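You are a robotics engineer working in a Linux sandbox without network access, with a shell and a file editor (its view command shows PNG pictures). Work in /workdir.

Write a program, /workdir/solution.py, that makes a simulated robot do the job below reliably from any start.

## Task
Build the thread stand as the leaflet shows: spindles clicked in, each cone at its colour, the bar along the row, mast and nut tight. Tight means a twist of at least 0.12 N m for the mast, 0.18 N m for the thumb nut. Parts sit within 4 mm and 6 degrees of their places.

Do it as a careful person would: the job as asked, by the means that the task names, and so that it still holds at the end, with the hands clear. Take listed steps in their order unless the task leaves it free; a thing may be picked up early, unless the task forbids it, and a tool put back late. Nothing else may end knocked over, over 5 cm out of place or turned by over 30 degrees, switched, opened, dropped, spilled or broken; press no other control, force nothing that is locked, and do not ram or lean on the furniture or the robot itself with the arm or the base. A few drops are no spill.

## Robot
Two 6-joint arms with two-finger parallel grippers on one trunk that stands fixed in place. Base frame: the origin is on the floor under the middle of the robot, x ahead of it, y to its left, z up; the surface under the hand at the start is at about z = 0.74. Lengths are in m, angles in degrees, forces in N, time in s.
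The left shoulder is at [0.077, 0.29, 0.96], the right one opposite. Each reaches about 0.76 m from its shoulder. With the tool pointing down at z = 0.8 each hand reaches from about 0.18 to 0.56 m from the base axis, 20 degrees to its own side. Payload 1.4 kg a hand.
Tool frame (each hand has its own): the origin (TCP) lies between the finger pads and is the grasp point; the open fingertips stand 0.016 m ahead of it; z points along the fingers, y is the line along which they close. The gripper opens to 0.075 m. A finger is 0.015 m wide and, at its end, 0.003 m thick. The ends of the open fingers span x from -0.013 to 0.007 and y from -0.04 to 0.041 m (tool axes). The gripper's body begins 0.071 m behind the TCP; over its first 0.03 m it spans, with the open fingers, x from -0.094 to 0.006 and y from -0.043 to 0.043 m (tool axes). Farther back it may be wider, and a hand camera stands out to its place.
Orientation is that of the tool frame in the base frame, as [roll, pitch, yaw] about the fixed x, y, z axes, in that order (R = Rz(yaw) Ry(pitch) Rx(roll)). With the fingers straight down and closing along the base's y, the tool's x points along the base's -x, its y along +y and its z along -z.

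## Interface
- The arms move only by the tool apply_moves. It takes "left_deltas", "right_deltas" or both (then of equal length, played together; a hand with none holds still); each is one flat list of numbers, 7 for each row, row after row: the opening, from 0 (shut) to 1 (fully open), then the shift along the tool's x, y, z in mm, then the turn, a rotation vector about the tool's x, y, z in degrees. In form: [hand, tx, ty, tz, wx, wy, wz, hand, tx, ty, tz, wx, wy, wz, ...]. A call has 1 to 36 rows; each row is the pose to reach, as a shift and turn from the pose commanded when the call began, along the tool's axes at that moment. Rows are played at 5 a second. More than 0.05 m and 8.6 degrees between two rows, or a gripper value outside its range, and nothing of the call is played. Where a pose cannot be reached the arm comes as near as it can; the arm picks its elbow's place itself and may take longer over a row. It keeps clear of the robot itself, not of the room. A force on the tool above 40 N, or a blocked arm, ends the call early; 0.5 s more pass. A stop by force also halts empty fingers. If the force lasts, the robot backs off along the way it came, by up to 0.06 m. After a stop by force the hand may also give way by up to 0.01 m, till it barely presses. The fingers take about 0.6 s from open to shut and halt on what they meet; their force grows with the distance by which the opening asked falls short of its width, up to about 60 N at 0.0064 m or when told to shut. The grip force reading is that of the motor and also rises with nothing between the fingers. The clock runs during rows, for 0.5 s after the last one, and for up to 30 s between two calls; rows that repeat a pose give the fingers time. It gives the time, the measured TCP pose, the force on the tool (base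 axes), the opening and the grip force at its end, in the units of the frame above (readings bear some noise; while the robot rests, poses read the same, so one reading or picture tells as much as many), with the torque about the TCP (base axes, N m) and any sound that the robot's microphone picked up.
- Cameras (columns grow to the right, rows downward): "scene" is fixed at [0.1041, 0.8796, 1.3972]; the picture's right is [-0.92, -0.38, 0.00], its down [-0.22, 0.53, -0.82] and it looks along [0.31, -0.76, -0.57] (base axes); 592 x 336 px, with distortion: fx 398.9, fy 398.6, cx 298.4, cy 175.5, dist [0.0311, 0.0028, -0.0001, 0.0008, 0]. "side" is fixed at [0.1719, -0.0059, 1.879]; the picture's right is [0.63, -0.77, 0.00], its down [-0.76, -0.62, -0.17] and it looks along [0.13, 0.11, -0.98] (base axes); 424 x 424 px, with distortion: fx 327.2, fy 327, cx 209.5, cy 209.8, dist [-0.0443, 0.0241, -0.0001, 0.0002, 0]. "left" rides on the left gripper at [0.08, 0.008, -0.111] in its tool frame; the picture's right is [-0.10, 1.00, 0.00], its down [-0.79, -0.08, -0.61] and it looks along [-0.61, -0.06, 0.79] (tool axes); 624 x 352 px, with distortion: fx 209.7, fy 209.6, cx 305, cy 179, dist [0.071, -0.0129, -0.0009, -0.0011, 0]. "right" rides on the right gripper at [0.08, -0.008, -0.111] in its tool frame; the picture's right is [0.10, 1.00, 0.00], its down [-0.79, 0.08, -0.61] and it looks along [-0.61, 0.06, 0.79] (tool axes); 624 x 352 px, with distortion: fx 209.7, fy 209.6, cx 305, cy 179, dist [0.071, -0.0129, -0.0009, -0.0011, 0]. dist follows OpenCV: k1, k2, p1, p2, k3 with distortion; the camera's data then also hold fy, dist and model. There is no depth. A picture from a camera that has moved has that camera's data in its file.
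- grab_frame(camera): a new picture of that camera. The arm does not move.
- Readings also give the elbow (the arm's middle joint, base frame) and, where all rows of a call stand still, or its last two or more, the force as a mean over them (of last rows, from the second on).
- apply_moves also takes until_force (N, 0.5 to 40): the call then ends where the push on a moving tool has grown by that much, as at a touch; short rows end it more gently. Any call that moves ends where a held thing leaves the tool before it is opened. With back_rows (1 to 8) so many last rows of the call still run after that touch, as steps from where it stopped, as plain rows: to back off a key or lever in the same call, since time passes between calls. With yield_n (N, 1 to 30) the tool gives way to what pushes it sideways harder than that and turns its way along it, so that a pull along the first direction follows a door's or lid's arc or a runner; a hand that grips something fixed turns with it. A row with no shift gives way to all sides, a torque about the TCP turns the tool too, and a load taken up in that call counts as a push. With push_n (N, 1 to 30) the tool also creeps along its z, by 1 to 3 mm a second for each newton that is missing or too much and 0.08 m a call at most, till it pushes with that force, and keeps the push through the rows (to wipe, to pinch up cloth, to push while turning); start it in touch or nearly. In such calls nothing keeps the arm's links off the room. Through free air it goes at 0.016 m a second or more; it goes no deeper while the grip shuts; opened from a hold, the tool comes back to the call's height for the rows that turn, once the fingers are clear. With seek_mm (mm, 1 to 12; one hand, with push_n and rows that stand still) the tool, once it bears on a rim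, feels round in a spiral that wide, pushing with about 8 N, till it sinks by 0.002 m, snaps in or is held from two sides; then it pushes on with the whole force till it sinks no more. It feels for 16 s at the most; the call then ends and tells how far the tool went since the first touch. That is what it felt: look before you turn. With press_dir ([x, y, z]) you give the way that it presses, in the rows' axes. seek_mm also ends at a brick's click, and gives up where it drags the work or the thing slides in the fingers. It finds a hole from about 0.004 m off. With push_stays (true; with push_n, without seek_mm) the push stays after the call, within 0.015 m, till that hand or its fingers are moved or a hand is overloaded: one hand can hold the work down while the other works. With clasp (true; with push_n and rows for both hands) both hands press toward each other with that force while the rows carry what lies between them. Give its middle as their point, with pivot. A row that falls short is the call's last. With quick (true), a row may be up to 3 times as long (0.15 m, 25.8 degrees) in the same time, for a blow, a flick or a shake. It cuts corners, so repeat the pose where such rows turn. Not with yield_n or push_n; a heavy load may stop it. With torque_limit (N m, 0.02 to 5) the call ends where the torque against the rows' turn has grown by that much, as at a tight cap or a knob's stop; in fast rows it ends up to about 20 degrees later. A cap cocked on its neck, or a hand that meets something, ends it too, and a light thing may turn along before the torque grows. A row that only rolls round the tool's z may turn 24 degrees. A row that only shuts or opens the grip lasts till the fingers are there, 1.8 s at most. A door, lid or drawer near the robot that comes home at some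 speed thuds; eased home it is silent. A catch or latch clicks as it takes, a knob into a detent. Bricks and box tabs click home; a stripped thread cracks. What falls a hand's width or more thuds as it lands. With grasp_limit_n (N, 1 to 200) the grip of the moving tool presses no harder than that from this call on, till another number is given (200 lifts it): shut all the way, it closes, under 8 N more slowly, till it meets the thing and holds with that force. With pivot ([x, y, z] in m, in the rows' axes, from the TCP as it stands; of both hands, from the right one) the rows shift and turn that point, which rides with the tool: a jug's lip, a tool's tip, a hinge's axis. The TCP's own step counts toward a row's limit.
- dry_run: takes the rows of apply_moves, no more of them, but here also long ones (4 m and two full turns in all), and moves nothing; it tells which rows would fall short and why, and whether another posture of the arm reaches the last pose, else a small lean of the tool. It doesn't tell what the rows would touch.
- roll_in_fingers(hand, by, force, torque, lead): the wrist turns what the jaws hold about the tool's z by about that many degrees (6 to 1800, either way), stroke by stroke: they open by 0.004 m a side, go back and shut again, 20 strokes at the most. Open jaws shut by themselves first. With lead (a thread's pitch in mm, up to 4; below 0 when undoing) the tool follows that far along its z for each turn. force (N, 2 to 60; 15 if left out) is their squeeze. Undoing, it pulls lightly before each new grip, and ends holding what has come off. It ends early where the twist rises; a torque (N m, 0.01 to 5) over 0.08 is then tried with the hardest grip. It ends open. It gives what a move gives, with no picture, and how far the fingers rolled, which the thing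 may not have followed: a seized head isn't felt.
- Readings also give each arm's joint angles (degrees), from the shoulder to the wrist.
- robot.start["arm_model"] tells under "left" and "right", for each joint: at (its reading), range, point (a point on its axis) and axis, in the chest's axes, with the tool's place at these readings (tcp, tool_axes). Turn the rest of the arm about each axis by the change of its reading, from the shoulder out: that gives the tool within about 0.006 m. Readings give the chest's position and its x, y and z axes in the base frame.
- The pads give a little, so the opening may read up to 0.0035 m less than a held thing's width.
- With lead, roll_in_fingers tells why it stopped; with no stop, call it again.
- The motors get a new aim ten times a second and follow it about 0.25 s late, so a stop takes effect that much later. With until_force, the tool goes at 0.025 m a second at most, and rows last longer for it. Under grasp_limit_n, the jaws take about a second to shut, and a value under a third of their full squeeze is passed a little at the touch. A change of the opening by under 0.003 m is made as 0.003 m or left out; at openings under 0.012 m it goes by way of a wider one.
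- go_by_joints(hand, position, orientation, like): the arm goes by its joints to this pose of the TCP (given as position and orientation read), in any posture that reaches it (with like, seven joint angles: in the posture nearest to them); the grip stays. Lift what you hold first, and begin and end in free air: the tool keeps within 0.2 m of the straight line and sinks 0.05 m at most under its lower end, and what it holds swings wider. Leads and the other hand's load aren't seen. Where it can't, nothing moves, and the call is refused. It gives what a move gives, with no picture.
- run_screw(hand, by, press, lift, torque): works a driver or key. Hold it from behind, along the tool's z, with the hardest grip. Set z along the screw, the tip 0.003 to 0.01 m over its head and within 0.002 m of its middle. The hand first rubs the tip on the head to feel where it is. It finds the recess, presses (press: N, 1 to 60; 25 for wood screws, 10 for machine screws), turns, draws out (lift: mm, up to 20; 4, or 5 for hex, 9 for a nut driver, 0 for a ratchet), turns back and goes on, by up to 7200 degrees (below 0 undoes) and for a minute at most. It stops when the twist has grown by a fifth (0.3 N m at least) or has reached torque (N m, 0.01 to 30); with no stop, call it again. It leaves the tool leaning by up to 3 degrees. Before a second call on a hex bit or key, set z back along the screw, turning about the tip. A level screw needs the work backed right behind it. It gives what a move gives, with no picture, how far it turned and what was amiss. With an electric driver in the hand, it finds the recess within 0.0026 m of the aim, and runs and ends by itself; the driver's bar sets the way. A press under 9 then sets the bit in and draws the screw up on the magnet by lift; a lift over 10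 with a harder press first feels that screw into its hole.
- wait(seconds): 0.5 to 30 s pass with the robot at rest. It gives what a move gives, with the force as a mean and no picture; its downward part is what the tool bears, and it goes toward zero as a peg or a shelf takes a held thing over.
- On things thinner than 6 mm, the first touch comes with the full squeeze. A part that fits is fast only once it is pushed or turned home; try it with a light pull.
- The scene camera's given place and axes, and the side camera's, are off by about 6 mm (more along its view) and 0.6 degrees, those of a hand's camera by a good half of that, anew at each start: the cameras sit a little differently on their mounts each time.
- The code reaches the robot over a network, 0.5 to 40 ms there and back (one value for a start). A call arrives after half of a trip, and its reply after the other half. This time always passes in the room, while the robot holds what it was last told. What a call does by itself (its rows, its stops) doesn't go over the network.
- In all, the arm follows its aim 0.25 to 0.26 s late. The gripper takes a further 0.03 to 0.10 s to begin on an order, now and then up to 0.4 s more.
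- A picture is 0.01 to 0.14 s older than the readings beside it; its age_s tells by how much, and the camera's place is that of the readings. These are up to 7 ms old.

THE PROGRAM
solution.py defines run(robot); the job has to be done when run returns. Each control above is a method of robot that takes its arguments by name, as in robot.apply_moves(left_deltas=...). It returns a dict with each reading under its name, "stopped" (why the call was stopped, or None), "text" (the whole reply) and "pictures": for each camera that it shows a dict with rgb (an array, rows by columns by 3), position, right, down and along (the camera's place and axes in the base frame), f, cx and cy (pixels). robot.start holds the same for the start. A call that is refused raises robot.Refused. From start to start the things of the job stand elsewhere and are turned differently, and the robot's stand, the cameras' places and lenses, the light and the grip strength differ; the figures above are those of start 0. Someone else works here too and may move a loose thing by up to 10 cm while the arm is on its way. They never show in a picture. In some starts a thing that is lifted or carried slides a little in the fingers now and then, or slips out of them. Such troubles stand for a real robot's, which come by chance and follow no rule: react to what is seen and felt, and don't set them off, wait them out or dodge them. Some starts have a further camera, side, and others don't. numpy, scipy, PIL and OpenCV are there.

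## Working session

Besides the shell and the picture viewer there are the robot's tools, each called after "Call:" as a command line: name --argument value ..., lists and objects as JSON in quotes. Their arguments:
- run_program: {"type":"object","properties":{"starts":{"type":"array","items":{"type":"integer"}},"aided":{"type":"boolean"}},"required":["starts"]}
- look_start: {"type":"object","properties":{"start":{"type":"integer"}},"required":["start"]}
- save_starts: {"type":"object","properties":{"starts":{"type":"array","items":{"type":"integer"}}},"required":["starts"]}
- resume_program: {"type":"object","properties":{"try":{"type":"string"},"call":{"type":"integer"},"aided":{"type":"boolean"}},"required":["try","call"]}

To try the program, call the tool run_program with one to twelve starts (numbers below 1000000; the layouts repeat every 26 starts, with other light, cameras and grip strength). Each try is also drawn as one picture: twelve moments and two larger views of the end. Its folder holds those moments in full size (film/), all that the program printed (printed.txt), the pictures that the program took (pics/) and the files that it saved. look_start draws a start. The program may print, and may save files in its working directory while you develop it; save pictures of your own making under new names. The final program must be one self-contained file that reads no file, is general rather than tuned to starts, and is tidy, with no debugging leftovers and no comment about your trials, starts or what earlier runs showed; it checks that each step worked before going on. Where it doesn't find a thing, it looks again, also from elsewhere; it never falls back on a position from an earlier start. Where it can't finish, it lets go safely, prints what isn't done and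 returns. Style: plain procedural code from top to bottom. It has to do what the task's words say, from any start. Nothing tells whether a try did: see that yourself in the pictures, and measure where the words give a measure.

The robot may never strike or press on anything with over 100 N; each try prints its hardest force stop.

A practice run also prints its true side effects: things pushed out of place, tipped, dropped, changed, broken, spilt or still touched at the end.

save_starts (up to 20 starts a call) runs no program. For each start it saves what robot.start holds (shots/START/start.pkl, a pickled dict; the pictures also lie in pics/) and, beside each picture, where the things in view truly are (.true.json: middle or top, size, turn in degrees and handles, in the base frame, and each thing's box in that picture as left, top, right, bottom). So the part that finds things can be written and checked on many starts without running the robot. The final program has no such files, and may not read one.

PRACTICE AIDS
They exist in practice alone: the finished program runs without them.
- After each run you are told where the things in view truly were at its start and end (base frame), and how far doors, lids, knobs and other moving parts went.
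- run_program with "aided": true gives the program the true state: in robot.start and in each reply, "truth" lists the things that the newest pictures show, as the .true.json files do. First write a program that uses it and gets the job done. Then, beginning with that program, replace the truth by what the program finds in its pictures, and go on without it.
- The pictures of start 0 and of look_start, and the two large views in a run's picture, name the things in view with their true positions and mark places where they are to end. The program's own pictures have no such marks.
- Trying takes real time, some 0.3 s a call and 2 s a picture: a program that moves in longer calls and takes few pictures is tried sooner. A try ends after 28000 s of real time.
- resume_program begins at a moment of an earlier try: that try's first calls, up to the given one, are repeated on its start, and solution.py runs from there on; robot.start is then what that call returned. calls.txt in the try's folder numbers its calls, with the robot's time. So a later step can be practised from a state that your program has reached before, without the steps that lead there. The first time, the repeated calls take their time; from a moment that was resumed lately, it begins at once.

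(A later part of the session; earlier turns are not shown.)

```bash
cd /workdir; cat src/i_steps.py
```

```text
# ---------------------------------------------------------------- taking and setting down

# Doubts about a pose, along and about the thing's own axes.
STANDING = np.array([8 * MM, 8 * MM, 3 * MM, 0.4 * DEG, 0.4 * DEG, 3 * DEG])
SEATED = np.array([0.5 * MM, 0.5 * MM, 0.5 * MM, 0.7 * DEG, 0.7 * DEG, 2 * DEG])
SETTLING = np.array([0.7 * MM, 0.7 * MM, 5 * MM, 1.5 * DEG, 1.5 * DEG, 4 * DEG])
HELD = np.array([2 * MM, 0.4 * MM, 3 * MM, 0.6 * DEG, 2 * DEG, 0.7 * DEG])


def doubt_of(thing):
    if thing.parent is None:
        return STANDING
    if not hasattr(thing.parent, 'kind'):
        return HELD
    return SEATED if thing.home else SETTLING


def measure(arm, views, things, reach=9):
    """Fits things to pictures, with the arm where it is read now; returns how well the newest ones bear each out."""
    newest = [view for view in views if view.stances[arm.name] is arm.stance]
    sightings = [(view, [thing for thing in things if thing is not arm.load or view.stances[arm.name] is arm.stance])
                 for view in views]
    free = [(thing.slack, doubt_of(thing)) for thing in things] + [(thing.bias, 0.3) for thing in things]
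    free += [(view.stances[view.arm.name].play, PLAY * (1 if view.arm is arm else 5)) for view in views
             if view.stances[view.arm.name] is not arm.stance]
    found = fit(sightings, free, (reach, 4, 2.5, 1.5, 1.5))
    say('   borne', ' '.join('%s %s' % (t.kind, '/'.join('%.2f' % support(found, t, v) for v in newest)) for t in things))  # DEV
    return [max(support(found, thing, view) for view in newest) for thing in things]


def carriers_of(part):
    """What a part stands on, from the table up."""
    if part.parent is world.base:
        return [world.base] + [thing for thing in stack_at(part.place) if thing is not part]
    return [part.parent] if part.parent else []


def sight(arm, part, views, reach=9):
    """Adds a picture to the views and locates a standing part in them."""
    views.append(look(arm))
    if measure(arm, views[-3:], carriers_of(part) + [part], reach)[-1] < 0.3:
        raise Setback(f'the {part.kind} is not where it was')


def upright_foot(part):
    """Where a part's foot would be if it stood upright under the place that is gripped."""
    p, R, _ = frame(part)
    return p + (R[:, 2] - UP) * PARTS[part.kind].tip


def row_heading(kind, row, yaw):
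    """A heading, turned into line with a row where the part has to lie along it."""
    return yaw + (yaw_of(frame(row)[1]) - yaw + np.pi / 2) % np.pi - np.pi / 2 if kind == 'bar' else yaw


def go_to(arm, place, R, opening=None):
    q, ok = solve(arm, place, R)
    if not ok:
        raise Setback(f'the place is beyond the reach of the {arm.name} arm')
    park(other_arm(arm))
    travel(arm, q, opening)


def reach_for(part, grip, yaw, hover):
    """Brings the open fingers round a part, correcting by sight on the way down."""
    arm, hold, views = grip.arm, planned_hold(part.kind, grip.pitch, grip.lean), []

    def goal(rise):
        return tool_for(hold, upright_foot(part), row_heading(part.kind, part, yaw), way_in(grip, rise))

    go_to(arm, *goal(hover), grip.opening)
    sight(arm, part, views, 18)
    say('  at hover', (tool_pose(arm)[0] - goal(hover)[0]) * 1000)  # DEV
    slide(arm, *goal(0.03))
    sight(arm, part, views)
    say('  at 30', (tool_pose(arm)[0] - goal(0.03)[0]) * 1000)  # DEV
    for _ in range(3):
        settle_at(arm, *goal(0.0), step=4 * MM)
        sight(arm, part, views)
        say('  at 0', (tool_pose(arm)[0] - goal(0.0)[0]) * 1000, root_of(part).slack[:3] * 1000)  # DEV
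        if np.linalg.norm(tool_pose(arm)[0] - goal(0.0)[0]) < 1.8 * MM:
            break
    return views


def has_hold(arm, kind):
    return abs(arm.width + 0.7 * MM - PARTS[kind].width) < 4 * MM


def grasp(arm, kind):
    set_fingers(arm, 0, PARTS[kind].force)
    if not has_hold(arm, kind):
        set_fingers(arm, PARTS[kind].opening)
        raise Setback(f'the fingers did not close on the {kind}')


def attach(part, arm):
    """From now on the part rides with the tool, lined up between the pads."""
    (p, R, _), (p_tool, R_tool, _) = frame(part), frame(arm)
    tip, across = PARTS[part.kind].tip, np.array([0.0, 1.0, 0.0])
    axis = unit(R_tool.T @ R[:, 2] * (1 - across))
    part.origin = make_thing(part.kind, p, R)
    part.parent, part.R = arm, np.array([np.cross(across, axis), across, axis]).T
    part.place = R_tool.T @ (p + R[:, 2] * tip - p_tool) * (1 - across) - axis * tip
    part.pivot, part.slack[:] = (tip + 5 * MM) * UP, 0
    arm.load = part


def take(part, grip):
    """Lifts a part and measures how it sits in the fingers."""
    arm, yaw = grip.arm, picking(part, grip)[1]
    say('TAKE', part.kind, part.colour, arm.name, 'pitch %.0f lean %.0f draw %.0f yaw %.0f' % (grip.pitch / DEG, grip.lean / DEG, grip.draw * 1000, yaw / DEG))  # DEV
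    reach_for(part, grip, yaw, PARTS[part.kind].hover)
    grasp(arm, part.kind)
    carriers = carriers_of(part)
    attach(part, arm)
    for thing in carriers:
        level(thing)
    p, R = tool_pose(arm)
    slide(arm, p + turn(yaw * UP) @ (way_in(grip, PARTS[part.kind].hover) - way_in(grip, 0.0)), R)
    if not has_hold(arm, part.kind) or measure(arm, [look(arm)], [part], 14)[0] < 0.3:
        raise Setback(f'the {part.kind} did not come along')
    say('  held', arm.width, part.slack[:3] * 1000, part.slack[3:] / DEG)  # DEV


def let_go(part, place, R, parent=None):
    """Opens the fingers, and notes where the part is expected to be."""
    arm = part.parent
    set_fingers(arm, min(WIDEST, PARTS[part.kind].width + 14 * MM))
    put(part, place, R, parent)
    part.pivot, arm.load = np.zeros(3), None


def rise(arm, height):
    p, R = tool_pose(arm)
    slide(arm, p + height * UP, R)


def set_down(part, spot):
    """Sets the held part down on a spot, feeling for the ground."""
    arm, data, hold, foot = part.parent, PARTS[part.kind], hold_of(part), place_of(spot)
    say('SET DOWN', part.kind, foot * 1000)  # DEV
    yaws = headings(arm, part.kind, foot, spot)
    cost, yaw = best(column_costs(arm, hold, foot, yaws, above([0.003, 0.025, 0.05, data.hover]), data.width + 16 * MM), yaws)
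    if np.isinf(cost):
        raise Setback(f'there is no room to set the {part.kind} down')
    go_to(arm, *tool_for(hold, foot + data.hover * UP, yaw))
    settle_at(arm, *tool_for(hold, foot + 0.018 * UP, yaw))
    slide(arm, *tool_for(hold, foot - 6 * MM * UP, yaw), step=2 * MM, free=False)
    say('  down', (place_of(part) - foot) * 1000, arm.wrench)  # DEV
    let_go(part, foot, turn(yaw * UP))
    rise(arm, data.hover)


# ---------------------------------------------------------------- putting parts on their seats

GAP = 3.5 * MM
# Offsets along and across the heading that are tried till a part goes in.
SEARCH = np.array([(0, 0), (0, 0), (1.4, 0), (-1.4, 0), (0, 1.3), (0, -1.3), (2.8, 0), (-2.8, 0)]) * MM
STEERING = [1, 3, 4]
TIGHT = {'mast': 0.12, 'nut': 0.18}


def on_axis(seat, height):
    """The point at a height over the table on the axis of a seat, or of the rod that stands in it."""
    if not stack_at(seat):
        return on_base(seat, height)
    rod = next(thing for thing in stack_at(seat) if thing.kind in ('mast', 'spindle'))
    p, R, _ = frame(rod)
    return p + R[:, 2] * (height - rod.place[2])


def post_watcher(part, seat):
    """Takes the other hand to where its camera sees the seat from the side; returns the arms that can look."""
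    arm, rim = part.parent, on_axis(seat, PARTS[part.kind].rim)
    watcher = other_arm(arm)
    q, eyes = viewpoints(watcher, rim, [0.2, 0.25, 0.32, 0.4], [15, 28, 42], [-30, 0, 30], 0.03)
    sights = eyes - rim
    merit = np.linalg.norm(np.cross(unit(sights), unit(place_of(arm.camera) - rim)), axis=1) ** 2 / np.linalg.norm(sights, axis=1)
    merit *= np.abs(np.cross(unit(sights), frame(part)[1][:, 0])[:, 2]) + 0.5
    blockers = [blocker for blocker in screens(watcher, stances_now())
                if not any(blocker[0] is thing for thing in [part] + stack_at(seat))]
    points = rim + above([0.002, 0.012, 0.024])
    clear = [k for k in np.argsort(-merit)[:80] if not hidden(points, eyes[k], blockers).any()]
    for k in clear[:3]:
        try:
            travel(watcher, q[k], WIDEST)
            say('  watcher', sights[k] * 1000, 'merit %.1f' % merit[k], len(q))  # DEV
            return [arm, watcher]
        except Setback as setback:
            print(f'a view is left out: {setback}')
    return [arm]


def observe(part, seat, lookers, earlier):
    """Measures the held part and its seat; returns the way from the part's foot to the rim."""
    arm = part.parent
    views = [look(looker) for looker in lookers]
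    borne = measure(arm, earlier + views, [world.base] + stack_at(seat) + [part], 9 if earlier else 16)
    if borne[-1] < 0.3 or not has_hold(arm, part.kind):
        raise Setback(f'the {part.kind} is not seen in the fingers')
    if max(borne[:-1]) < 0.3:
        raise Setback('the base is not where it was')
    earlier += views[:1] * (not earlier)
    return on_axis(seat, PARTS[part.kind].rim) - place_of(part)


def foot_motions(part):
    """How the held part's foot moves with the shoulder and with the two wrist joints."""
    arm = part.parent
    _, _, axes, points = chain(arm, arm.q + arm.zero)
    return jacobian(place_of(part) - arm.shift, axes, points)[:3, STEERING]


def line_up(part, seat, yaw, offset, lookers, earlier):
    """Steers the part's foot to just over the rim, so that the shoulder alone can lower it in; returns the gap."""
    arm = part.parent
    for count in range(7):
        way = observe(part, seat, lookers, earlier) + turn(yaw * UP)[:, :2] @ offset
        motions = foot_motions(part)
        slope = motions[:, 0] / motions[2, 0]
        miss, gap = np.linalg.norm(way - slope * way[2]), -way[2]
        heading = row_heading(part.kind, world.base, yaw)
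        askew = turn_between(frame(part)[1], turn(heading * UP))[:3 if part.kind == 'bar' else 2]
        say('  way', way * 1000, 'miss %.2f' % (miss * 1000), 'askew', askew / DEG, 'hold', part.slack[:3] * 1000, part.slack[3:] / DEG)  # DEV
        if gap > 0.012 or miss > 3.5 * MM or (np.linalg.norm(askew) > 1.6 * DEG and count < 3):
            slide(arm, *tool_for(hold_of(part), place_of(part) + way + 8 * MM * slope, heading), step=4 * MM)
        elif miss > (0.45 + 0.1 * count) * MM * (4 if part.kind == 'cone' else 1) or gap < 1.5 * MM or gap > 7 * MM:
            change = np.zeros(6)
            change[STEERING] = np.linalg.solve(motions, way + GAP * slope)
            nudge(arm, change)
        else:
            return gap
    raise Setback(f'the {part.kind} cannot be lined up')


def insert(part, seat, yaw):
    """Gets the held part started in or on its seat."""
    arm, earlier = part.parent, []
    lookers = post_watcher(part, seat)
    for offset in SEARCH:
        gap = line_up(part, seat, yaw, offset, lookers, earlier)
        dip = np.zeros(6)
        dip[1] = -(gap + 5.5 * MM) / foot_motions(part)[2, 0]
        glide(arm, arm.q + np.linspace(0, 1, 7)[1:, None] * dip, free=False)
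        way = observe(part, seat, lookers, earlier)
        say('  DIPPED', part.kind, offset * 1000, way * 1000, arm.wrench[:3])  # DEV
        if way[2] > 2 * MM and np.hypot(*way[:2]) < (8 if part.kind == 'cone' else 3) * MM:
            return park(other_arm(arm))
        glide(arm, arm.q - np.linspace(0, 1, 5)[1:, None] * dip)
    raise Setback(f'the {part.kind} does not go in')


def lower(part, seat, yaw, height):
    """Lowers the part along its seat's axis in short stages, till it is at a height or is held up."""
    arm = part.parent
    now = PARTS[part.kind].rim + (place_of(part) - on_axis(seat, PARTS[part.kind].rim))[2]
    for stage in np.linspace(now, height, int(abs(now - height) / 0.03) + 2)[1:]:
        slide(arm, *tool_for(hold_of(part), on_axis(seat, stage), yaw), step=3 * MM, free=False)
        say('  lowered to %.1f' % (stage * 1000), (place_of(part) - on_axis(seat, stage)) * 1000, arm.wrench[:3])  # DEV
        if (place_of(part) - on_axis(seat, stage))[2] > 4 * MM:
            break


def lowest_release(part, seat, yaw):
    """How far down the hand has room to take a part that slides along a spindle."""
    arm, data = part.parent, PARTS[part.kind]
    heights = np.linspace(data.release, data.seat, 8)
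    q, ok = solve(arm, *tool_for(hold_of(part), on_axis(seat, 0) + above(heights), yaw))
    ok &= clearance(arm, q, data.width + 16 * MM) > 3 * MM
    return heights[max(np.cumprod(ok).sum() - 1, 0)]


def press_in(arm):
    """Pushes a spindle down harder and harder till it clicks."""
    q = arm.q
    for force in (12, 19, 26, 32, 38, 44):
        if 'snap' in world.heard or 'click' in world.heard:
            break
        play(arm, [at_ease(arm, q) + yield_under(arm, q, -force * UP)] * 4)
        say('  press', force, arm.wrench, world.heard)  # DEV
    glide(arm, np.linspace(arm.q, q, 4)[1:], free=False)
    return 'snap' in world.heard or 'click' in world.heard


def withstands_pull(part, seat):
    """Pulls lightly at the held part and looks whether it stays where it is."""
    arm = part.parent
    q, before = arm.q, observe(part, seat, [arm], [])
    p, R = tool_pose(arm)
    slide(arm, p + 9 * MM * UP, R, step=2 * MM, free=False)
    lifted = (before - observe(part, seat, [arm], []))[2]
    say('  pull lifted %.1f' % (lifted * 1000), (tool_pose(arm)[0] - p) * 1000, arm.wrench[:3], before * 1000)  # DEV
    if lifted < 3.5 * MM:
        glide(arm, np.linspace(arm.q, q, 4)[1:], free=False)
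    return lifted < 3.5 * MM


def swing(arm, hold, foot, first, last, **how):
    """Takes the hand round a part's axis from one heading to another."""
    follow(arm, *tool_for(hold, foot, np.linspace(first, last, int(abs(last - first) / (6 * DEG)) + 2)[1:]), **how)


def start_thread(part, yaw):
    """Turns the held part clockwise under a light push, as far as the hand has room; returns the last heading."""
    arm, hold, foot = part.parent, hold_of(part), place_of(part)
    yaws = yaw - np.arange(12) * 10 * DEG
    costs = column_costs(arm, hold, foot, yaws, above([0, 0.025]), PARTS[part.kind].opening)
    last = yaws[np.cumprod(np.isfinite(costs[1:])).sum()]
    swing(arm, hold, foot, yaw, last, force=-3 * UP, free=False)
    set_fingers(arm, 0)
    say('  first stroke %.0f' % ((yaw - last) / DEG), (place_of(part) - foot) * 1000, arm.wrench)  # DEV
    return last


def check_seated(arm, part):
    """Looks whether a part sits where it belongs, if need be from elsewhere; if not, it counts as lost."""
    for again in (False, True):
        views = look_closely(arm, place_of(part), 2) if again else []
        views.append(look(arm))
        borne = measure(arm, views, carriers_of(part) + [part], 12)[-1]
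        say('  SEATED', part.kind, part.slack[:3] * 1000, part.slack[3:] / DEG)  # DEV
        level(world.base)
        if borne > 0.3 and np.abs(part.slack[:3]).max() < 3.5 * MM and np.abs(part.slack[3:]).max() < 5 * DEG:
            part.home, part.slack[2] = True, 0
            return
        part.slack[:] = 0
    world.things = [thing for thing in world.things if thing is not part]
    raise Setback(f'the {part.kind} is not on its seat')


def leave_on_seat(part, seat, height):
    let_go(part, on_base(seat, height), frame(world.base)[1], world.base)


def assemble(part, seat):
    """Brings the held part to its seat and leaves it there."""
    arm, data = part.parent, PARTS[part.kind]
    level(world.base)
    cost, yaw = placing(arm, part.kind, hold_of(part), seat)
    say('ASSEMBLE', part.kind, seat[0], 'yaw %.0f cost %.1f' % (yaw / DEG, cost))  # DEV
    if np.isinf(cost):
        raise Setback(f'the {part.kind} cannot be brought to its seat in this hold')
    go_to(arm, *tool_for(hold_of(part), on_axis(seat, data.rim + data.approach), yaw))
    world.heard.clear()
    insert(part, seat, yaw)
    yaw = row_heading(part.kind, world.base, yaw)
    if part.kind == 'spindle':
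        lower(part, seat, yaw, data.seat)
        if not (press_in(arm) or withstands_pull(part, seat)):
            raise Setback('the spindle does not click in')
    elif part.kind in THREADED:
        if part.kind == 'mast':
            lower(part, seat, yaw, data.seat + 1 * MM)
        start_thread(part, yaw)
        if not withstands_pull(part, seat):
            raise Setback(f'the thread of the {part.kind} has not caught')
    else:
        lower(part, seat, yaw, lowest_release(part, seat, yaw) - 1.5 * MM)
    clear = on_axis(seat, data.rim + data.approach)[2] - place_of(part)[2]
    leave_on_seat(part, seat, data.seat)
    rise(arm, clear)
    if part.kind not in THREADED:
        check_seated(arm, part)


def plan_strokes(part):
    """The grip, and the first and last heading, of the longest easy strokes round a threaded part."""
    options = []
    for grip in grips(part.kind):
        yaws = bearing(grip.arm, place_of(part)) + TURNS
        costs = column_costs(grip.arm, planned_hold(part.kind, grip.pitch), on_base(MIDDLE, PARTS[part.kind].seat), yaws,
                             above([0.001, 0.02, 0.045]), grip.opening, [part])
        options += [(costs[first - span:first + 1].max() + grip.cost / 2 - 0.3 * span, grip, yaws[first], yaws[first - span])
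                    for span in range(4, 15) for first in range(span, len(yaws))]
    cost, *plan = min(options, key=lambda option: option[0])
    if np.isinf(cost):
        raise Setback(f'there is no room to turn the {part.kind}')
    return plan


def tighten(part):
    """Screws a part down stroke by stroke, till it has twice resisted the hardest grip."""
    level(world.base)
    grip, first, last = plan_strokes(part)
    arm, hold = grip.arm, planned_hold(part.kind, grip.pitch)
    say('TIGHTEN', part.kind, arm.name, 'pitch %.0f from %.0f to %.0f' % (grip.pitch / DEG, first / DEG, last / DEG))  # DEV
    views, resisted = reach_for(part, grip, first, 0.04), 0
    for _ in range(int(10 * 2 * np.pi / (first - last))):
        grasp(arm, part.kind)
        swing(arm, hold, upright_foot(part), first, last, free=False)
        twist = arm.wrench[5]
        say('  stroke', arm.wrench, arm.width, 'z %.1f' % (part.slack[2] * 1000), world.heard)  # DEV
        resisted = resisted + 1 if twist > TIGHT[part.kind] + 0.04 else 0
        set_fingers(arm, PARTS[part.kind].width + 16 * MM)
        if resisted == 2:
            rise(arm, 0.035)
            return check_seated(arm, part)
        swing(arm, hold, upright_foot(part), last, first)
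        sight(arm, part, views)
        settle_at(arm, *tool_for(hold, upright_foot(part), first), tolerance=1.8 * MM)
    raise Setback(f'the {part.kind} does not get tight')
```

```bash
cd /workdir; cat src/j_run.py src/x_dev.py build.py off.py lay.py
```

```text
# ---------------------------------------------------------------- the job

ORDER = ['mast', 'spindle', 'dish', 'adapter', 'cone', 'bar', 'nut']
PATIENCE = 12


def back_off(arm):
    """Frees a hand after a setback and lifts it clear; a part that is still in the fingers stays there."""
    part = arm.load
    if part and not has_hold(arm, part.kind):
        world.things, arm.load = [thing for thing in world.things if thing is not part], None
    if not arm.load and arm.opening == 0:
        set_fingers(arm, min(WIDEST, arm.width + 14 * MM))
    for _ in range(7):
        if clearance(arm, arm.q[None], arm.width, arm.load, mind_other=False)[0] > 0.012:
            break
        rise(arm, 0.02)


def recover(scatter):
    for arm in world.arms:
        try:
            back_off(arm)
        except Setback as setback:
            print(f'the {arm.name} hand stays where it is: {setback}')
    take_stock(look_round(scatter))


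def advance(kind):
    """Does the next thing that the parts of a kind need."""
    part = world.arms[0].load or world.arms[1].load
    loose = [thing for thing in things_of(kind) if is_placed(thing) and not thing.home]
    if loose:
        return tighten(loose[0]) if kind in THREADED else check_seated(world.arms[0], loose[0])
    if not part:
        bar = things_of('bar') if kind == 'cone' and len(open_seats(kind)) == 4 else []
        relay = plan_bar_ahead(bar[0]) if bar else None
        part, grip, seat, spot = (bar[0], relay[0], MIDDLE, relay[1]) if relay else plan_next(kind)
        part.seat, part.spot, part.tries = seat, spot, 0
        take(part, grip)
    part.tries += 1
    if part.spot or part.tries > 2:
        set_down(part, part.spot or part.origin)
    else:
        assemble(part, part.seat)


def is_done(kind):
    return not open_seats(kind) and all(thing.home for thing in things_of(kind))


def set_up(robot):
    world.robot, world.heard, world.random = robot, [], np.random.default_rng(0)
    world.arms = make_arm('left'), make_arm('right')
    world.trunk, world.things = make_thing('trunk', [0, 0, TABLE]), []
    for arm in world.arms:
        mount_camera(arm)


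def run(robot):
    set_up(robot)
    first_survey()
    setbacks = 0
    for kind in ORDER:
        while not is_done(kind) and setbacks < PATIENCE:
            try:
                advance(kind)
            except Setback as setback:
                print(f'{kind}: {setback}')
                setbacks += 1
                if setbacks > DEV.patience: return  # DEV
                recover(1)
    for arm in world.arms:
        park(arm)
    missing = [kind for kind in ORDER if not is_done(kind)]
    print('not done: ' + ', '.join(missing) if missing else 'the thread stand is built')


import pickle, time, traceback, io, builtins
np.set_printoptions(precision=2, suppress=True, linewidth=220)
LOG, TEXT, PICS = [], [], {}
DEV = SimpleNamespace(on=True, echo=False, patience=2)


class Snap(pickle.Pickler):
    def persistent_id(self, obj):
        if id(obj) in PICS: return PICS[id(obj)][0]
        if obj is world.robot: return 'robot'


def dev_snapshot(tag, *what):
    if DEV.on:
        f = io.BytesIO(); Snap(f).dump((world, what)); LOG.append((tag, getattr(world, 'calls', 0), f.getvalue()))


def flush():
    pickle.dump(LOG, open('log.pkl', 'wb')); open('log.txt', 'w').write('\n'.join(TEXT) + '\n')


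def dev_reply(r):
    world.calls = getattr(world, 'calls', 0) + 1
    t = ' | '.join(l for l in r['text'].split('\n') if not l.startswith(('left_', 'right_', 'chest', 'clock')) and 'joints allow' not in l)
    if r['stopped'] or 'reach' in t or 'heard' in t:
        say('!!', t[:200])


def dev_look(view, reply):
    world.calls = view.call = getattr(world, 'calls', 0) + 1
    view.truth = reply.get('truth')
    PICS[id(view.rgb)] = (len(PICS), view.rgb)


def say(*a):
    TEXT.append('%4d %6.1f ' % (getattr(world, 'calls', 0), getattr(world, 'clock', 0)) + ' '.join(str(x) for x in a))
    if DEV.echo: builtins.print(TEXT[-1])


def print(*a):
    say('PRINT', *a)
import sys,glob,os,re
mode=sys.argv[1]
files=sorted(glob.glob('/workdir/src/*.py'))
if mode=='final':
    src=''.join(open(f).read() for f in files if 'x_dev' not in f)
    src=''.join(l for l in src.splitlines(True) if not l.rstrip().endswith('# DEV'))
else:
    src=''.join(open(f).read() for f in files)
    if len(sys.argv)>2: src+=open(sys.argv[2]).read()
    else: src+='\nmain = run\n'
    src+='''

def run(robot):
    try: main(robot)
    except BaseException: say(traceback.format_exc()); raise
    finally: flush()
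'''
compile(src,'solution.py','exec')
open('/workdir/solution.py','w').write(src);print(len(src.splitlines()),'lines')
"offline helpers"
import sys,pickle,glob,numpy as np,cv2,types,os
from mont import mont
NS=types.SimpleNamespace
def load(parts='abcdefx'):
    S=types.ModuleType('S');sys.modules['S']=S
    for f in sorted(glob.glob('/workdir/src/*.py')):
        if os.path.basename(f)[0] in parts: exec(compile(open(f).read(),f,'exec'),S.__dict__)
    return S
def init(S,start):
    w=S.world;w.robot=NS(start=start);w.heard=[];w.random=np.random.default_rng(0)
    w.arms=S.make_arm('left'),S.make_arm('right');w.trunk=S.make_thing('trunk',[0,0,S.TABLE]);w.things=[]
    for a in w.arms:S.mount_camera(a)
def oldviews(S,L):
    A={a.name:a for a in S.world.arms}
    return [NS(arm=A[d['cam']],rgb=d['pic']['rgb'],tag=t,truth=d.get('truth'),stances={n:NS(arm=A[n],q=d['q'][n],width=d['w'][n],play=np.zeros(6)) for n in A}) for t,d in L if 'pic' in d]
def overlay(S,view,found,s=2,box=None,text=''):
    im=(S.image_of(view)*150).clip(0,255).astype('u1')[...,::-1];im=cv2.resize(im,None,fx=s,fy=s,interpolation=cv2.INTER_CUBIC)
    for e in found:
        if e.view is view:
            for u,b in zip(e.pixels,getattr(e,'borne',np.ones(len(e.pixels)))):cv2.circle(im,tuple(int(round((x+.5)*s-.5)) for x in u),1,(0,255,0) if b>.4 else (0,0,255),-1)
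    im=im[::-1,::-1]
    if box: x,y,w,h=[int(v*s) for v in box];im=im[y:y+h,x:x+w]
    im=im.copy();cv2.putText(im,text,(5,18),0,0.55,(0,255,255),2);return im
import json,glob,pickle,numpy as np,os
from mont import *
def truth(s):
    out={}
    for f in glob.glob(f'shots/{s}/pics/*.true.json'):
        for t in json.load(open(f))['things']:
            out[(t['name'],tuple(t['centre']))]=t
    return list(out.values())
if __name__=='__main__':
    from collections import defaultdict
    D=defaultdict(list)
    for s in sorted(int(x) for x in os.listdir('shots')):
        T=truth(s)
        d=pickle.load(open(f'shots/{s}/start.pkl','rb'))
        b=[t for t in T if t['name']=='thread stand base'][0]
        print(s,list(d['pictures']),b['centre'],b['yaw'],d['chest position'],len(T))
        for t in T: D[t['name']].append(t['centre']+[t['yaw']]+t['size'])
    for k,v in D.items():
        v=np.array(v); print(k,len(v),v.min(0),v.max(0))
```

```bash
cd /workdir; python3 build.py dev
```

```text
1853 lines
```

Call:
run_program --starts '[1,2,4,19]'

```text
start 1: the program ran to its end; ended at 1601 s after 824 calls; force stops 0; side effects: none; picture: runs/042_start1/film.png
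truly, at the start (base frame, m): thread stand base middle [0.42, 0.034, 0.755], turned -95.0 degrees; cone dish middle [0.612, -0.39, 0.747], turned -3.0 degrees; cone adapter middle [0.49, 0.332, 0.761], turned 42.0 degrees; yellow thread cone middle [0.413, 0.294, 0.796], turned -100.0 degrees; cone dish middle [0.452, -0.289, 0.747], turned 85.0 degrees; cone adapter middle [0.559, 0.234, 0.761], turned 79.0 degrees; orange thread cone middle [0.3, 0.273, 0.796], turned -170.0 degrees; cone dish middle [0.292, -0.207, 0.747], turned -73.0 degrees; cone adapter middle [0.571, 0.159, 0.761], turned -15.0 degrees; teal thread cone middle [0.453, 0.437, 0.796], turned -162.0 degrees; cone dish middle [0.296, -0.322, 0.747], turned -163.0 degrees; cone adapter middle [0.537, -0.014, 0.761], turned -90.0 degrees; purple thread cone middle [0.317, 0.444, 0.796], turned -152.0 degrees; thread guide bar middle [0.294, 0.025, 0.758], turned -78.0 degrees; spindle middle [0.545, -0.088, 0.799], turned -88.0 degrees; spindle middle [0.547, -0.133, 0.799], turned -88.0 degrees
truly, at the end (base frame, m): thread stand base middle [0.42, 0.034, 0.755], turned -95.0 degrees; cone dish middle [0.42, -0.022, 0.781], turned 79.0 degrees; cone adapter middle [0.49, 0.332, 0.761], turned 42.0 degrees; yellow thread cone middle [0.413, 0.294, 0.796], turned -100.0 degrees; cone dish middle [0.44, 0.177, 0.856], turned 130.0 degrees; cone adapter middle [0.559, 0.234, 0.761], turned 79.0 degrees; orange thread cone middle [0.3, 0.273, 0.796], turned -170.0 degrees; cone dish middle [0.43, 0.09, 0.781], turned -113.0 degrees; cone adapter middle [0.571, 0.159, 0.761], turned -15.0 degrees; teal thread cone middle [0.453, 0.437, 0.796], turned -162.0 degrees; cone dish middle [0.412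, -0.106, 0.781], turned -86.0 degrees; cone adapter middle [0.537, -0.014, 0.761], turned -90.0 degrees; purple thread cone middle [0.317, 0.444, 0.796], turned -152.0 degrees; thread guide bar middle [0.294, 0.025, 0.758], turned -78.0 degrees; spindle middle [0.43, 0.09, 0.806], turned -128.0 degrees; spindle middle [0.413, -0.105, 0.806], turned -128.0 degrees

start 2: the program ran to its end; ended at 459 s after 176 calls; force stops 0; side effects: ts bar on the floor; picture: runs/042_start2/film.png
truly, at the start (base frame, m): thread stand base middle [0.413, 0.072, 0.755], turned -90.0 degrees; cone dish middle [0.711, -0.237, 0.747], turned 98.0 degrees; cone adapter middle [0.521, 0.217, 0.761], turned -155.0 degrees; yellow thread cone middle [0.269, 0.219, 0.796], turned -99.0 degrees; cone dish middle [0.304, -0.27, 0.747], turned -174.0 degrees; cone adapter middle [0.578, 0.339, 0.761], turned 180.0 degrees; orange thread cone middle [0.395, 0.371, 0.796], turned -19.0 degrees; cone dish middle [0.395, -0.182, 0.747], turned -173.0 degrees; cone adapter middle [0.54, 0.136, 0.761], turned 98.0 degrees; teal thread cone middle [0.533, 0.526, 0.796], turned 35.0 degrees; cone dish middle [0.536, -0.361, 0.747], turned 123.0 degrees; cone adapter middle [0.612, -0.254, 0.761], turned -175.0 degrees; purple thread cone middle [0.387, 0.562, 0.796], turned -146.0 degrees; thread guide bar middle [0.268, -0.011, 0.758], turned -91.0 degrees; spindle middle [0.525, 0.035, 0.799], turned -80.0 degrees; spindle middle [0.533, -0.01, 0.799], turned -80.0 degrees
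truly, at the end (base frame, m):

start 4: the program crashed; ended at 268 s after 100 calls; force stops 0; side effects: ts mast is still touched; picture: runs/042_start4/film.png
truly, at the start (base frame, m): thread stand base middle [0.395, 0.112, 0.755], turned -86.0 degrees; cone dish middle [0.303, -0.152, 0.747], turned -14.0 degrees; cone adapter middle [0.563, 0.102, 0.761], turned 110.0 degrees; yellow thread cone middle [0.494, 0.411, 0.796], turned -76.0 degrees; cone dish middle [0.372, -0.299, 0.747], turned -166.0 degrees; cone adapter middle [0.519, 0.298, 0.761], turned 50.0 degrees; orange thread cone middle [0.253, 0.313, 0.796], turned 11.0 degrees; cone dish middle [0.421, -0.154, 0.747], turned -55.0 degrees; cone adapter middle [0.61, 0.036, 0.761], turned 142.0 degrees; teal thread cone middle [0.407, 0.55, 0.796], turned 178.0 degrees; cone dish middle [0.527, -0.32, 0.747], turned 174.0 degrees; cone adapter middle [0.625, 0.289, 0.761], turned 48.0 degrees; purple thread cone middle [0.27, 0.422, 0.796], turned -132.0 degrees; thread guide bar middle [0.257, 0.089, 0.758], turned -95.0 degrees; spindle middle [0.527, -0.039, 0.799], turned -72.0 degrees; spindle middle [0.541, -0.082, 0.799], turned -72.0 degrees
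truly, at the end (base frame, m): thread stand base middle [0.466, -0.393, 0.758], turned -94.0 degrees; cone dish middle [0.303, -0.152, 0.747], turned -14.0 degrees; cone adapter middle [0.642, 0.058, 0.761], turned 99.0 degrees; yellow thread cone middle [0.494, 0.411, 0.796], turned -76.0 degrees; cone dish middle [0.362, -0.329, 0.748], turned -155.0 degrees; cone adapter middle [0.519, 0.298, 0.761], turned 50.0 degrees; orange thread cone middle [0.253, 0.313, 0.796], turned 11.0 degrees; cone dish middle [0.352, -0.265, 0.747], turned -102.0 degrees; cone adapter middle [0.641, 0.003, 0.761], turned 171.0 degrees; teal thread cone middle [0.407, 0.55, 0.796], turned 178.0 degrees; cone dish middle [0.572, -0.349, 0.747], turned -171.0 degrees; cone adapter middle [0.625, 0.289, 0.761], turned 48.0 degrees; purple thread cone middle [0.27, 0.422, 0.796], turned -132.0 degrees; thread guide bar middle [0.257, 0.089, 0.758], turned -95.0 degrees; spindle middle [0.635, -0.06, 0.799], turned -101.0 degrees; spindle middle [0.625, -0.104, 0.799], turned -103.0 degrees
Traceback (most recent call last):
  File "solution.py", line 1793, in run
    advance(kind)
    ~~~~~~~^^^^^^
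  File "solution.py", line 1771, in advance
    assemble(part, part.seat)
    ~~~~~~~~^^^^^^^^^^^^^^^^^
  File "solution.py", line 1678, in assemble
    if not withstands_pull(part, seat):
           ~~~~~~~~~~~~~~~^^^^^^^^^^^^
  File "solution.py", line 1611, in withstands_pull
    q, before = arm.q, observe(part, seat, [arm], [])
                       ~~~~~~~^^^^^^^^^^^^^^^^^^^^^^^
  File "solution.py", line 1525, in observe
    raise Setback('the base is not where it was')
<run_path>.Setback: the base is not where it was

During handling of the above exception, another exception occurred:

Traceback (most recent call last):
  File "solution.py", line 1851, in run
    try: main(robot)
         ~~~~^^^^^^^
  File "solution.py", line 1798, in run
    recover(1)
    ~~~~~~~^^^
  File "solution.py", line 1752, in recover
    take_stock(look_round(scatter))
               ~~~~~~~~~~^^^^^^^^^
  File "solution.py", line 1014, in look_round
    park(arm)
    ~~~~^^^^^
  File "solution.py", line 549, in park
    travel(arm, goal)
    ~~~~~~^^^^^^^^^^^
  File "solution.py", line 540, in travel
    return move_through(arm, route)
  File "solution.py", line 304, in move_through
    glide(arm, np.vstack(path))
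    ~~~~~^^^^^^^^^^^^^^^^^^^^^^
  File "solution.py", line 242, in glide
    play(arm, [commands[0] - steps[0], *commands] + [commands[-1]] * hold + [at_ease(arm, path[-1]) + wound[-1]])
    ~~~~^^^^^^^^^^^^^^^^^^^^^^^^^^^^^^^^^^^^^^^^^^^^^^^^^^^^^^^^^^^^^^^^^^^^^^^^^^^^^^^^^^^^^^^^^^^^^^^^^^^^^^^^^
  File "solution.py", line 214, in play
    raise Setback(reply['stopped'] or f'the {arm.name} arm fell short')
<run_path>.Setback: stopped in row 19 (right hand): the arm was blocked; the commanded pose is now the measured one

start 19: the program ran to its end; ended at 419 s after 166 calls; force stops 0; side effects: none; picture: runs/042_start19/film.png
truly, at the start (base frame, m): thread stand base middle [0.325, 0.146, 0.755], turned -90.0 degrees; cone dish middle [0.209, -0.323, 0.747], turned -9.0 degrees; cone adapter middle [0.531, 0.173, 0.761], turned -139.0 degrees; yellow thread cone middle [0.365, 0.396, 0.796], turned -71.0 degrees; cone dish middle [0.359, -0.243, 0.747], turned 96.0 degrees; cone adapter middle [0.487, 0.442, 0.761], turned 127.0 degrees; orange thread cone middle [0.217, 0.468, 0.796], turned 78.0 degrees; cone dish middle [0.512, -0.217, 0.747], turned -102.0 degrees; cone adapter middle [0.478, 0.312, 0.761], turned -145.0 degrees; teal thread cone middle [0.364, 0.548, 0.796], turned -168.0 degrees; cone dish middle [0.434, -0.048, 0.747], turned -99.0 degrees; cone adapter middle [0.468, 0.153, 0.761], turned -8.0 degrees; purple thread cone middle [0.263, 0.587, 0.796], turned 119.0 degrees; thread guide bar middle [0.211, 0.084, 0.758], turned -82.0 degrees; spindle middle [0.531, 0.047, 0.799], turned -93.0 degrees; spindle middle [0.529, 0.002, 0.799], turned -93.0 degrees
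truly, at the end (base frame, m): thread stand base middle [0.476, -0.234, 0.755], turned -26.0 degrees; cone dish middle [0.209, -0.323, 0.747], turned -9.0 degrees; cone adapter middle [0.611, 0.066, 0.761], turned -29.0 degrees; yellow thread cone middle [0.365, 0.396, 0.796], turned -71.0 degrees; cone dish middle [0.401, -0.101, 0.747], turned -1.0 degrees; cone adapter middle [0.487, 0.442, 0.761], turned 127.0 degrees; orange thread cone middle [0.217, 0.468, 0.796], turned 78.0 degrees; cone dish middle [0.528, -0.165, 0.747], turned 21.0 degrees; cone adapter middle [0.52, 0.316, 0.761], turned -103.0 degrees; teal thread cone middle [0.364, 0.548, 0.796], turned -168.0 degrees; cone dish middle [0.689, -0.287, 0.747], turned -93.0 degrees; cone adapter middle [0.606, 0.031, 0.761], turned 97.0 degrees; purple thread cone middle [0.263, 0.587, 0.796], turned 119.0 degrees; thread guide bar middle [0.211, 0.084, 0.758], turned -82.0 degrees; spindle middle [0.613, -0.013, 0.799], turned -104.0 degrees; spindle middle [0.607, -0.058, 0.799], turned -101.0 degrees
```

```bash
cd /workdir; for s in 2 4 19; do echo "=== $s"; grep -v "score\|in rack\|calibrated" runs/042_start$s/log.txt | cut -c1-220 | head -70; done
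```

```text
=== 2
  59  178.1 plan mast [ 556.95 -144.46  750.  ] 0.0 cost 1.0
  59  178.1 TAKE mast None right pitch 40 lean 0 draw 0 yaw 17
  61  197.8    borne rack 0.00 mast 0.70
  61  197.8   at hover [-6.4  -3.85  0.74]
  63  200.0    borne rack 0.00 mast 0.72
  63  200.0   at 30 [ 0.35 -1.37  0.09]
  68  207.7    borne rack 0.71 mast 0.65
  68  207.7   at 0 [3.75 1.5  0.04] [-0.7  -2.38 -1.63]
  70  209.6    borne rack 0.74 mast 0.65
  70  209.6   at 0 [-0.06  0.74 -0.67] [-0.07 -2.07 -1.31]
  73  214.2    borne mast 0.69
  73  214.2   held 0.0209 [0.   0.07 0.03] [-0.15 -0.14  0.  ]
  73  214.2 ASSEMBLE mast 0.0 yaw 86 cost 0.5
  76  231.4   watcher [-282.54    0.    150.23] merit 3.6 96
  78  231.4    borne base 0.82/0.95 mast 0.60/0.73
  78  231.4   way [  0.56   4.99 -26.93] miss 13.25 askew [ 0.59 -0.28] hold [-0.01  0.12  0.17] [-0.15 -0.39 -0.01]
  81  233.9    borne base 0.87/0.95 mast 0.63/0.75
  81  233.9   way [ 1.92  2.99 -2.16] miss 4.36 askew [ 0.61 -0.7 ] hold [-1.35  0.09  0.53] [-0.16 -0.47 -0.01]
  84  235.9    borne base 0.86/0.93 mast 0.59/0.79
  84  235.9   way [-0.19 -0.22 -4.76] miss 1.54 askew [ 0.54 -0.46] hold [-0.66  0.02  0.4 ] [-0.12 -0.33 -0.  ]
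  90  242.2    borne base 0.87/0.94 mast 0.61/0.75
  90  242.2   way [1.29 1.18 0.57] miss 1.52 askew [ 0.88 -0.93] hold [-0.97  0.01  0.48] [-0.11 -0.36 -0.  ]
  96  248.5    borne base 0.87/0.92 mast 0.63/0.80
  96  248.5   way [-0.51 -0.07 -2.81] miss 0.70 askew [ 0.6  -0.57] hold [-0.73  0.    0.35] [-0.11 -0.35 -0.  ]
  99  251.3    borne base 0.88/0.94 mast 0.66/0.68
  99  251.3   DIPPED mast [0. 0.] [0.89 0.96 4.44] [ 0.8  0.7 -0.1]
 103  265.0   lowered to 19.0 [1.16 3.36 3.33] [2.8 1.6 0.7]
 105  271.1   first stroke 100 [ 4.21 -5.6   0.68] [ 0.4  -0.4  -1.2   0.09  0.04  0.  ]
 106  271.1    borne base 0.00 mast 0.69
 106  271.1 PRINT mast: the base is not where it was
 107  273.3 PRINT the right hand stays where it is: the way is beyond the reach of the right arm
 127  319.2 ASSEMBLE mast 0.0 yaw 89 cost 0.2
 129  335.0 !! heard: thud, thud
 131  344.9   watcher [209.13 120.74  64.7 ] merit 5.2 50
 133  344.9    borne base 0.07/0.16 mast 0.70/0.53
 133  344.9 PRINT mast: the base is not where it was
 164  420.8 SET DOWN mast [ 554.53 -144.73  748.79]
 170  447.9   down [  9.51 -35.48  21.2 ] [-4.4  -5.3   8.4   0.11  0.08 -0.07]
 172  452.4 plan mast [ 554.53 -144.73  748.79] 0.0 cost 0.5
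 172  452.4 TAKE mast None right pitch 30 lean 0 draw 0 yaw 17
 174  456.7    borne mast 0.33
 174  456.7   at hover [-2.39 16.99 -4.07]
 176  458.9    borne mast 0.27
 176  458.9 PRINT mast: the mast is not where it was
=== 4
  59  176.6 plan mast [ 581.45 -210.82  750.  ] 0.0 cost 1.3
  59  176.6 TAKE mast None right pitch 45 lean 0 draw 0 yaw 10
  61  195.1    borne rack 0.00 mast 0.69
  61  195.1   at hover [-2.23 -0.99  2.32]
  63  197.4    borne rack 0.00 mast 0.68
  63  197.4   at 30 [ 2.49  0.17 -1.78]
  65  200.4    borne rack 0.00 mast 0.65
  65  200.4   at 0 [ 0.76 -0.22 -1.23] [-0.44 -0.98 -0.56]
  68  205.1    borne mast 0.66
  68  205.1   held 0.021 [0.39 0.24 0.03] [-0.28 -0.21  0.01]
  68  205.1 ASSEMBLE mast 0.0 yaw 90 cost 0.5
  71  223.9   watcher [-282.54    0.    150.23] merit 3.7 80
  73  223.9    borne base 0.82/0.82 mast 0.79/0.83
  73  223.9   way [  2.01   9.27 -24.57] miss 16.84 askew [ 1.6  -0.69] hold [-0.58 -0.08  0.12] [-0.32  0.32 -0.  ]
  76  226.5    borne base 0.84/0.79 mast 0.77/0.70
  76  226.5   way [ 4.42  4.32 -1.1 ] miss 6.60 askew [ 1.36 -1.17] hold [-0.36 -0.1   0.05] [-0.25  0.62  0.01]
  79  228.5    borne base 0.83/0.79 mast 0.76/0.73
  79  228.5   way [ 2.41  1.92 -3.11] miss 4.24 askew [ 0.62 -0.66] hold [-0.22 -0.04  0.03] [-0.27  0.55  0.01]
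  82  230.5    borne base 0.83/0.82 mast 0.77/0.70
  82  230.5   way [-3.8  -0.07 -8.29] miss 2.51 askew [0.21 0.09] hold [-0.26 -0.06  0.06] [-0.25  0.65  0.  ]
  87  235.4    borne base 0.83/0.79 mast 0.77/0.75
  87  235.4   way [-0.48 -0.42 -3.27] miss 0.57 askew [ 0.4  -0.62] hold [-0.24 -0.06  0.08] [-0.27  0.72  0.  ]
  90  238.2    borne base 0.84/0.78 mast 0.75/0.73
  90  238.2   DIPPED mast [0. 0.] [0.48 0.66 6.5 ] [-2.3 -1.6 -0.8]
  94  253.9   lowered to 19.0 [-0.36  1.23  2.9 ] [ 0.8  2.  -1.1]
  96  260.0   first stroke 100 [ 2.9  -2.69  0.53] [-0.2  -3.5  -2.4  -0.07  0.   -0.01]
  97  260.0    borne base 0.00 mast 0.82
  97  260.0 PRINT mast: the base is not where it was
  98  262.3 PRINT the right hand stays where it is: the way is beyond the reach of the right arm
  99  267.0 !! stops so far: 1 | stopped in row 19 (right hand): the arm was blocked; the commanded pose is now the measured one
 100  267.8 Traceback (most recent call last):
  File "solution.py", line 1793, in run
    advance(kind)
    ~~~~~~~^^^^^^
  File "solution.py", line 1771, in advance
    assemble(part, part.seat)
    ~~~~~~~~^^^^^^^^^^^^^^^^^
  File "solution.py", line 1678, in assemble
    if not withstands_pull(part, seat):
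           ~~~~~~~~~~~~~~~^^^^^^^^^^^^
  File "solution.py", line 1611, in withstands_pull
    q, before = arm.q, observe(part, seat, [arm], [])
                       ~~~~~~~^^^^^^^^^^^^^^^^^^^^^^^
  File "solution.py", line 1525, in observe
    raise Setback('the base is not where it was')
<run_path>.Setback: the base is not where it was

During handling of the above exception, another exception occurred:

Traceback (most recent call last):
  File "solution.py", line 1851, in run
    try: main(robot)
         ~~~~^^^^^^^
  File "solution.py", line 1798, in run
    recover(1)
    ~~~~~~~^^^
  File "solution.py", line 1752, in recover
    take_stock(look_round(scatter))
               ~~~~~~~~~~^^^^^^^^^
  File "solution.py", line 1014, in look_round
    park(arm)
    ~~~~^^^^^
  File "solution.py", line 549, in park
    travel(arm, goal)
    ~~~~~~^^^^^^^^^^^
  File "solution.py", line 540, in travel
    return move_through(arm, route)
  File "solution.py", line 304, in move_through
    glide(arm, np.vstack(path))
    ~~~~~^^^^^^^^^^^^^^^^^^^^^^
=== 19
  59  178.5 plan mast [ 522.65 -129.68  750.  ] 0.0 cost 1.2
  59  178.5 TAKE mast None right pitch 45 lean 0 draw 0 yaw 20
  61  197.3    borne rack 0.25 mast 0.53
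  61  197.3   at hover [-3.62 -2.31  2.9 ]
  63  199.6    borne rack 0.50 mast 0.59
  63  199.6   at 30 [ 0.78  1.55 -1.32]
  65  202.6    borne rack 0.70 mast 0.70
  65  202.6   at 0 [-0.12  0.53  0.34] [ 1.37 -3.01 -4.12]
  68  207.4    borne mast 0.59
  68  207.4   held 0.0211 [0.11 0.28 0.24] [-0.37  0.35  0.  ]
  68  207.4 ASSEMBLE mast 0.0 yaw 99 cost 0.5
  71  223.1   watcher [120.74 209.13  64.7 ] merit 4.3 43
  73  223.1    borne base 0.79/0.81 mast 0.71/0.50
  73  223.1   way [  2.4    5.77 -23.39] miss 14.14 askew [ 1.35 -0.46] hold [ 2.65  0.21 -1.12] [-0.33  0.36  0.03]
  76  225.7    borne base 0.81/0.76 mast 0.66/0.53
  76  225.7   way [ 1.21  3.74 -4.21] miss 5.45 askew [ 1.39 -0.27] hold [ 3.04  0.11 -1.11] [-0.21  0.91  0.02]
  79  227.7    borne base 0.81/0.77 mast 0.64/0.66
  79  227.7   way [-0.75  0.96 -4.05] miss 2.15 askew [-0.05 -0.54] hold [ 1.51  0.   -0.37] [-0.14 -0.22  0.  ]
  85  234.1    borne base 0.83/0.77 mast 0.63/0.65
  85  234.1   way [-4.46  4.01 -3.03] miss 6.15 askew [ 0.62 -0.12] hold [ 1.21 -0.09 -0.19] [-0.06  0.1  -0.01]
  88  236.1    borne base 0.82/0.77 mast 0.69/0.57
  88  236.1   way [-0.05 -1.19 -8.19] miss 2.21 askew [ 1.04 -0.01] hold [ 3.75  0.24 -1.37] [-0.21  0.99  0.05]
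  94  242.5    borne base 0.82/0.78 mast 0.65/0.55
  94  242.5   way [ 0.33  0.19 -0.98] miss 0.75 askew [ 1.31 -0.46] hold [ 3.    0.13 -1.09] [-0.09  0.65  0.02]
 100  248.9    borne base 0.82/0.75 mast 0.65/0.60
 100  248.9   way [ 0.06 -0.38 -1.82] miss 0.53 askew [ 1.18 -0.37] hold [ 3.04  0.1  -1.22] [-0.04  0.67  0.02]
 103  251.7    borne base 0.82/0.72 mast 0.66/0.47
 103  251.7   DIPPED mast [0. 0.] [-0.2   2.33  7.02] [-2.1 -1.1 -0.4]
 107  263.9   lowered to 19.0 [2.06 9.   2.49] [ 0.7  2.7 -1.1]
 109  270.0   first stroke 100 [  6.61 -11.45   0.77] [-0.7  -2.2  -2.9   0.22  0.02  0.02]
 110  270.0    borne base 0.00 mast 0.64
 110  270.0 PRINT mast: the base is not where it was
 112  274.4 PRINT the right hand stays where it is: the way is beyond the reach of the right arm
 133  321.8 ASSEMBLE mast 0.0 yaw -56 cost inf
 133  321.8 PRINT mast: the mast cannot be brought to its seat in this hold
 133  321.8 PRINT the right hand stays where it is: the way is beyond the reach of the right arm
 153  369.0 SET DOWN mast [ 518.95 -130.62  746.72]
 159  396.5   down [ 22.56 -20.83  14.41] [-5.8  -2.8   4.3  -0.67 -0.3   0.17]
 161  401.0 plan mast [ 518.95 -130.62  746.72] 0.0 cost 1.7
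 161  401.0 TAKE mast None left pitch 50 lean 0 draw 0 yaw -43
 166  418.6    borne mast 0.09
 166  418.6 PRINT mast: the mast is not where it was
```

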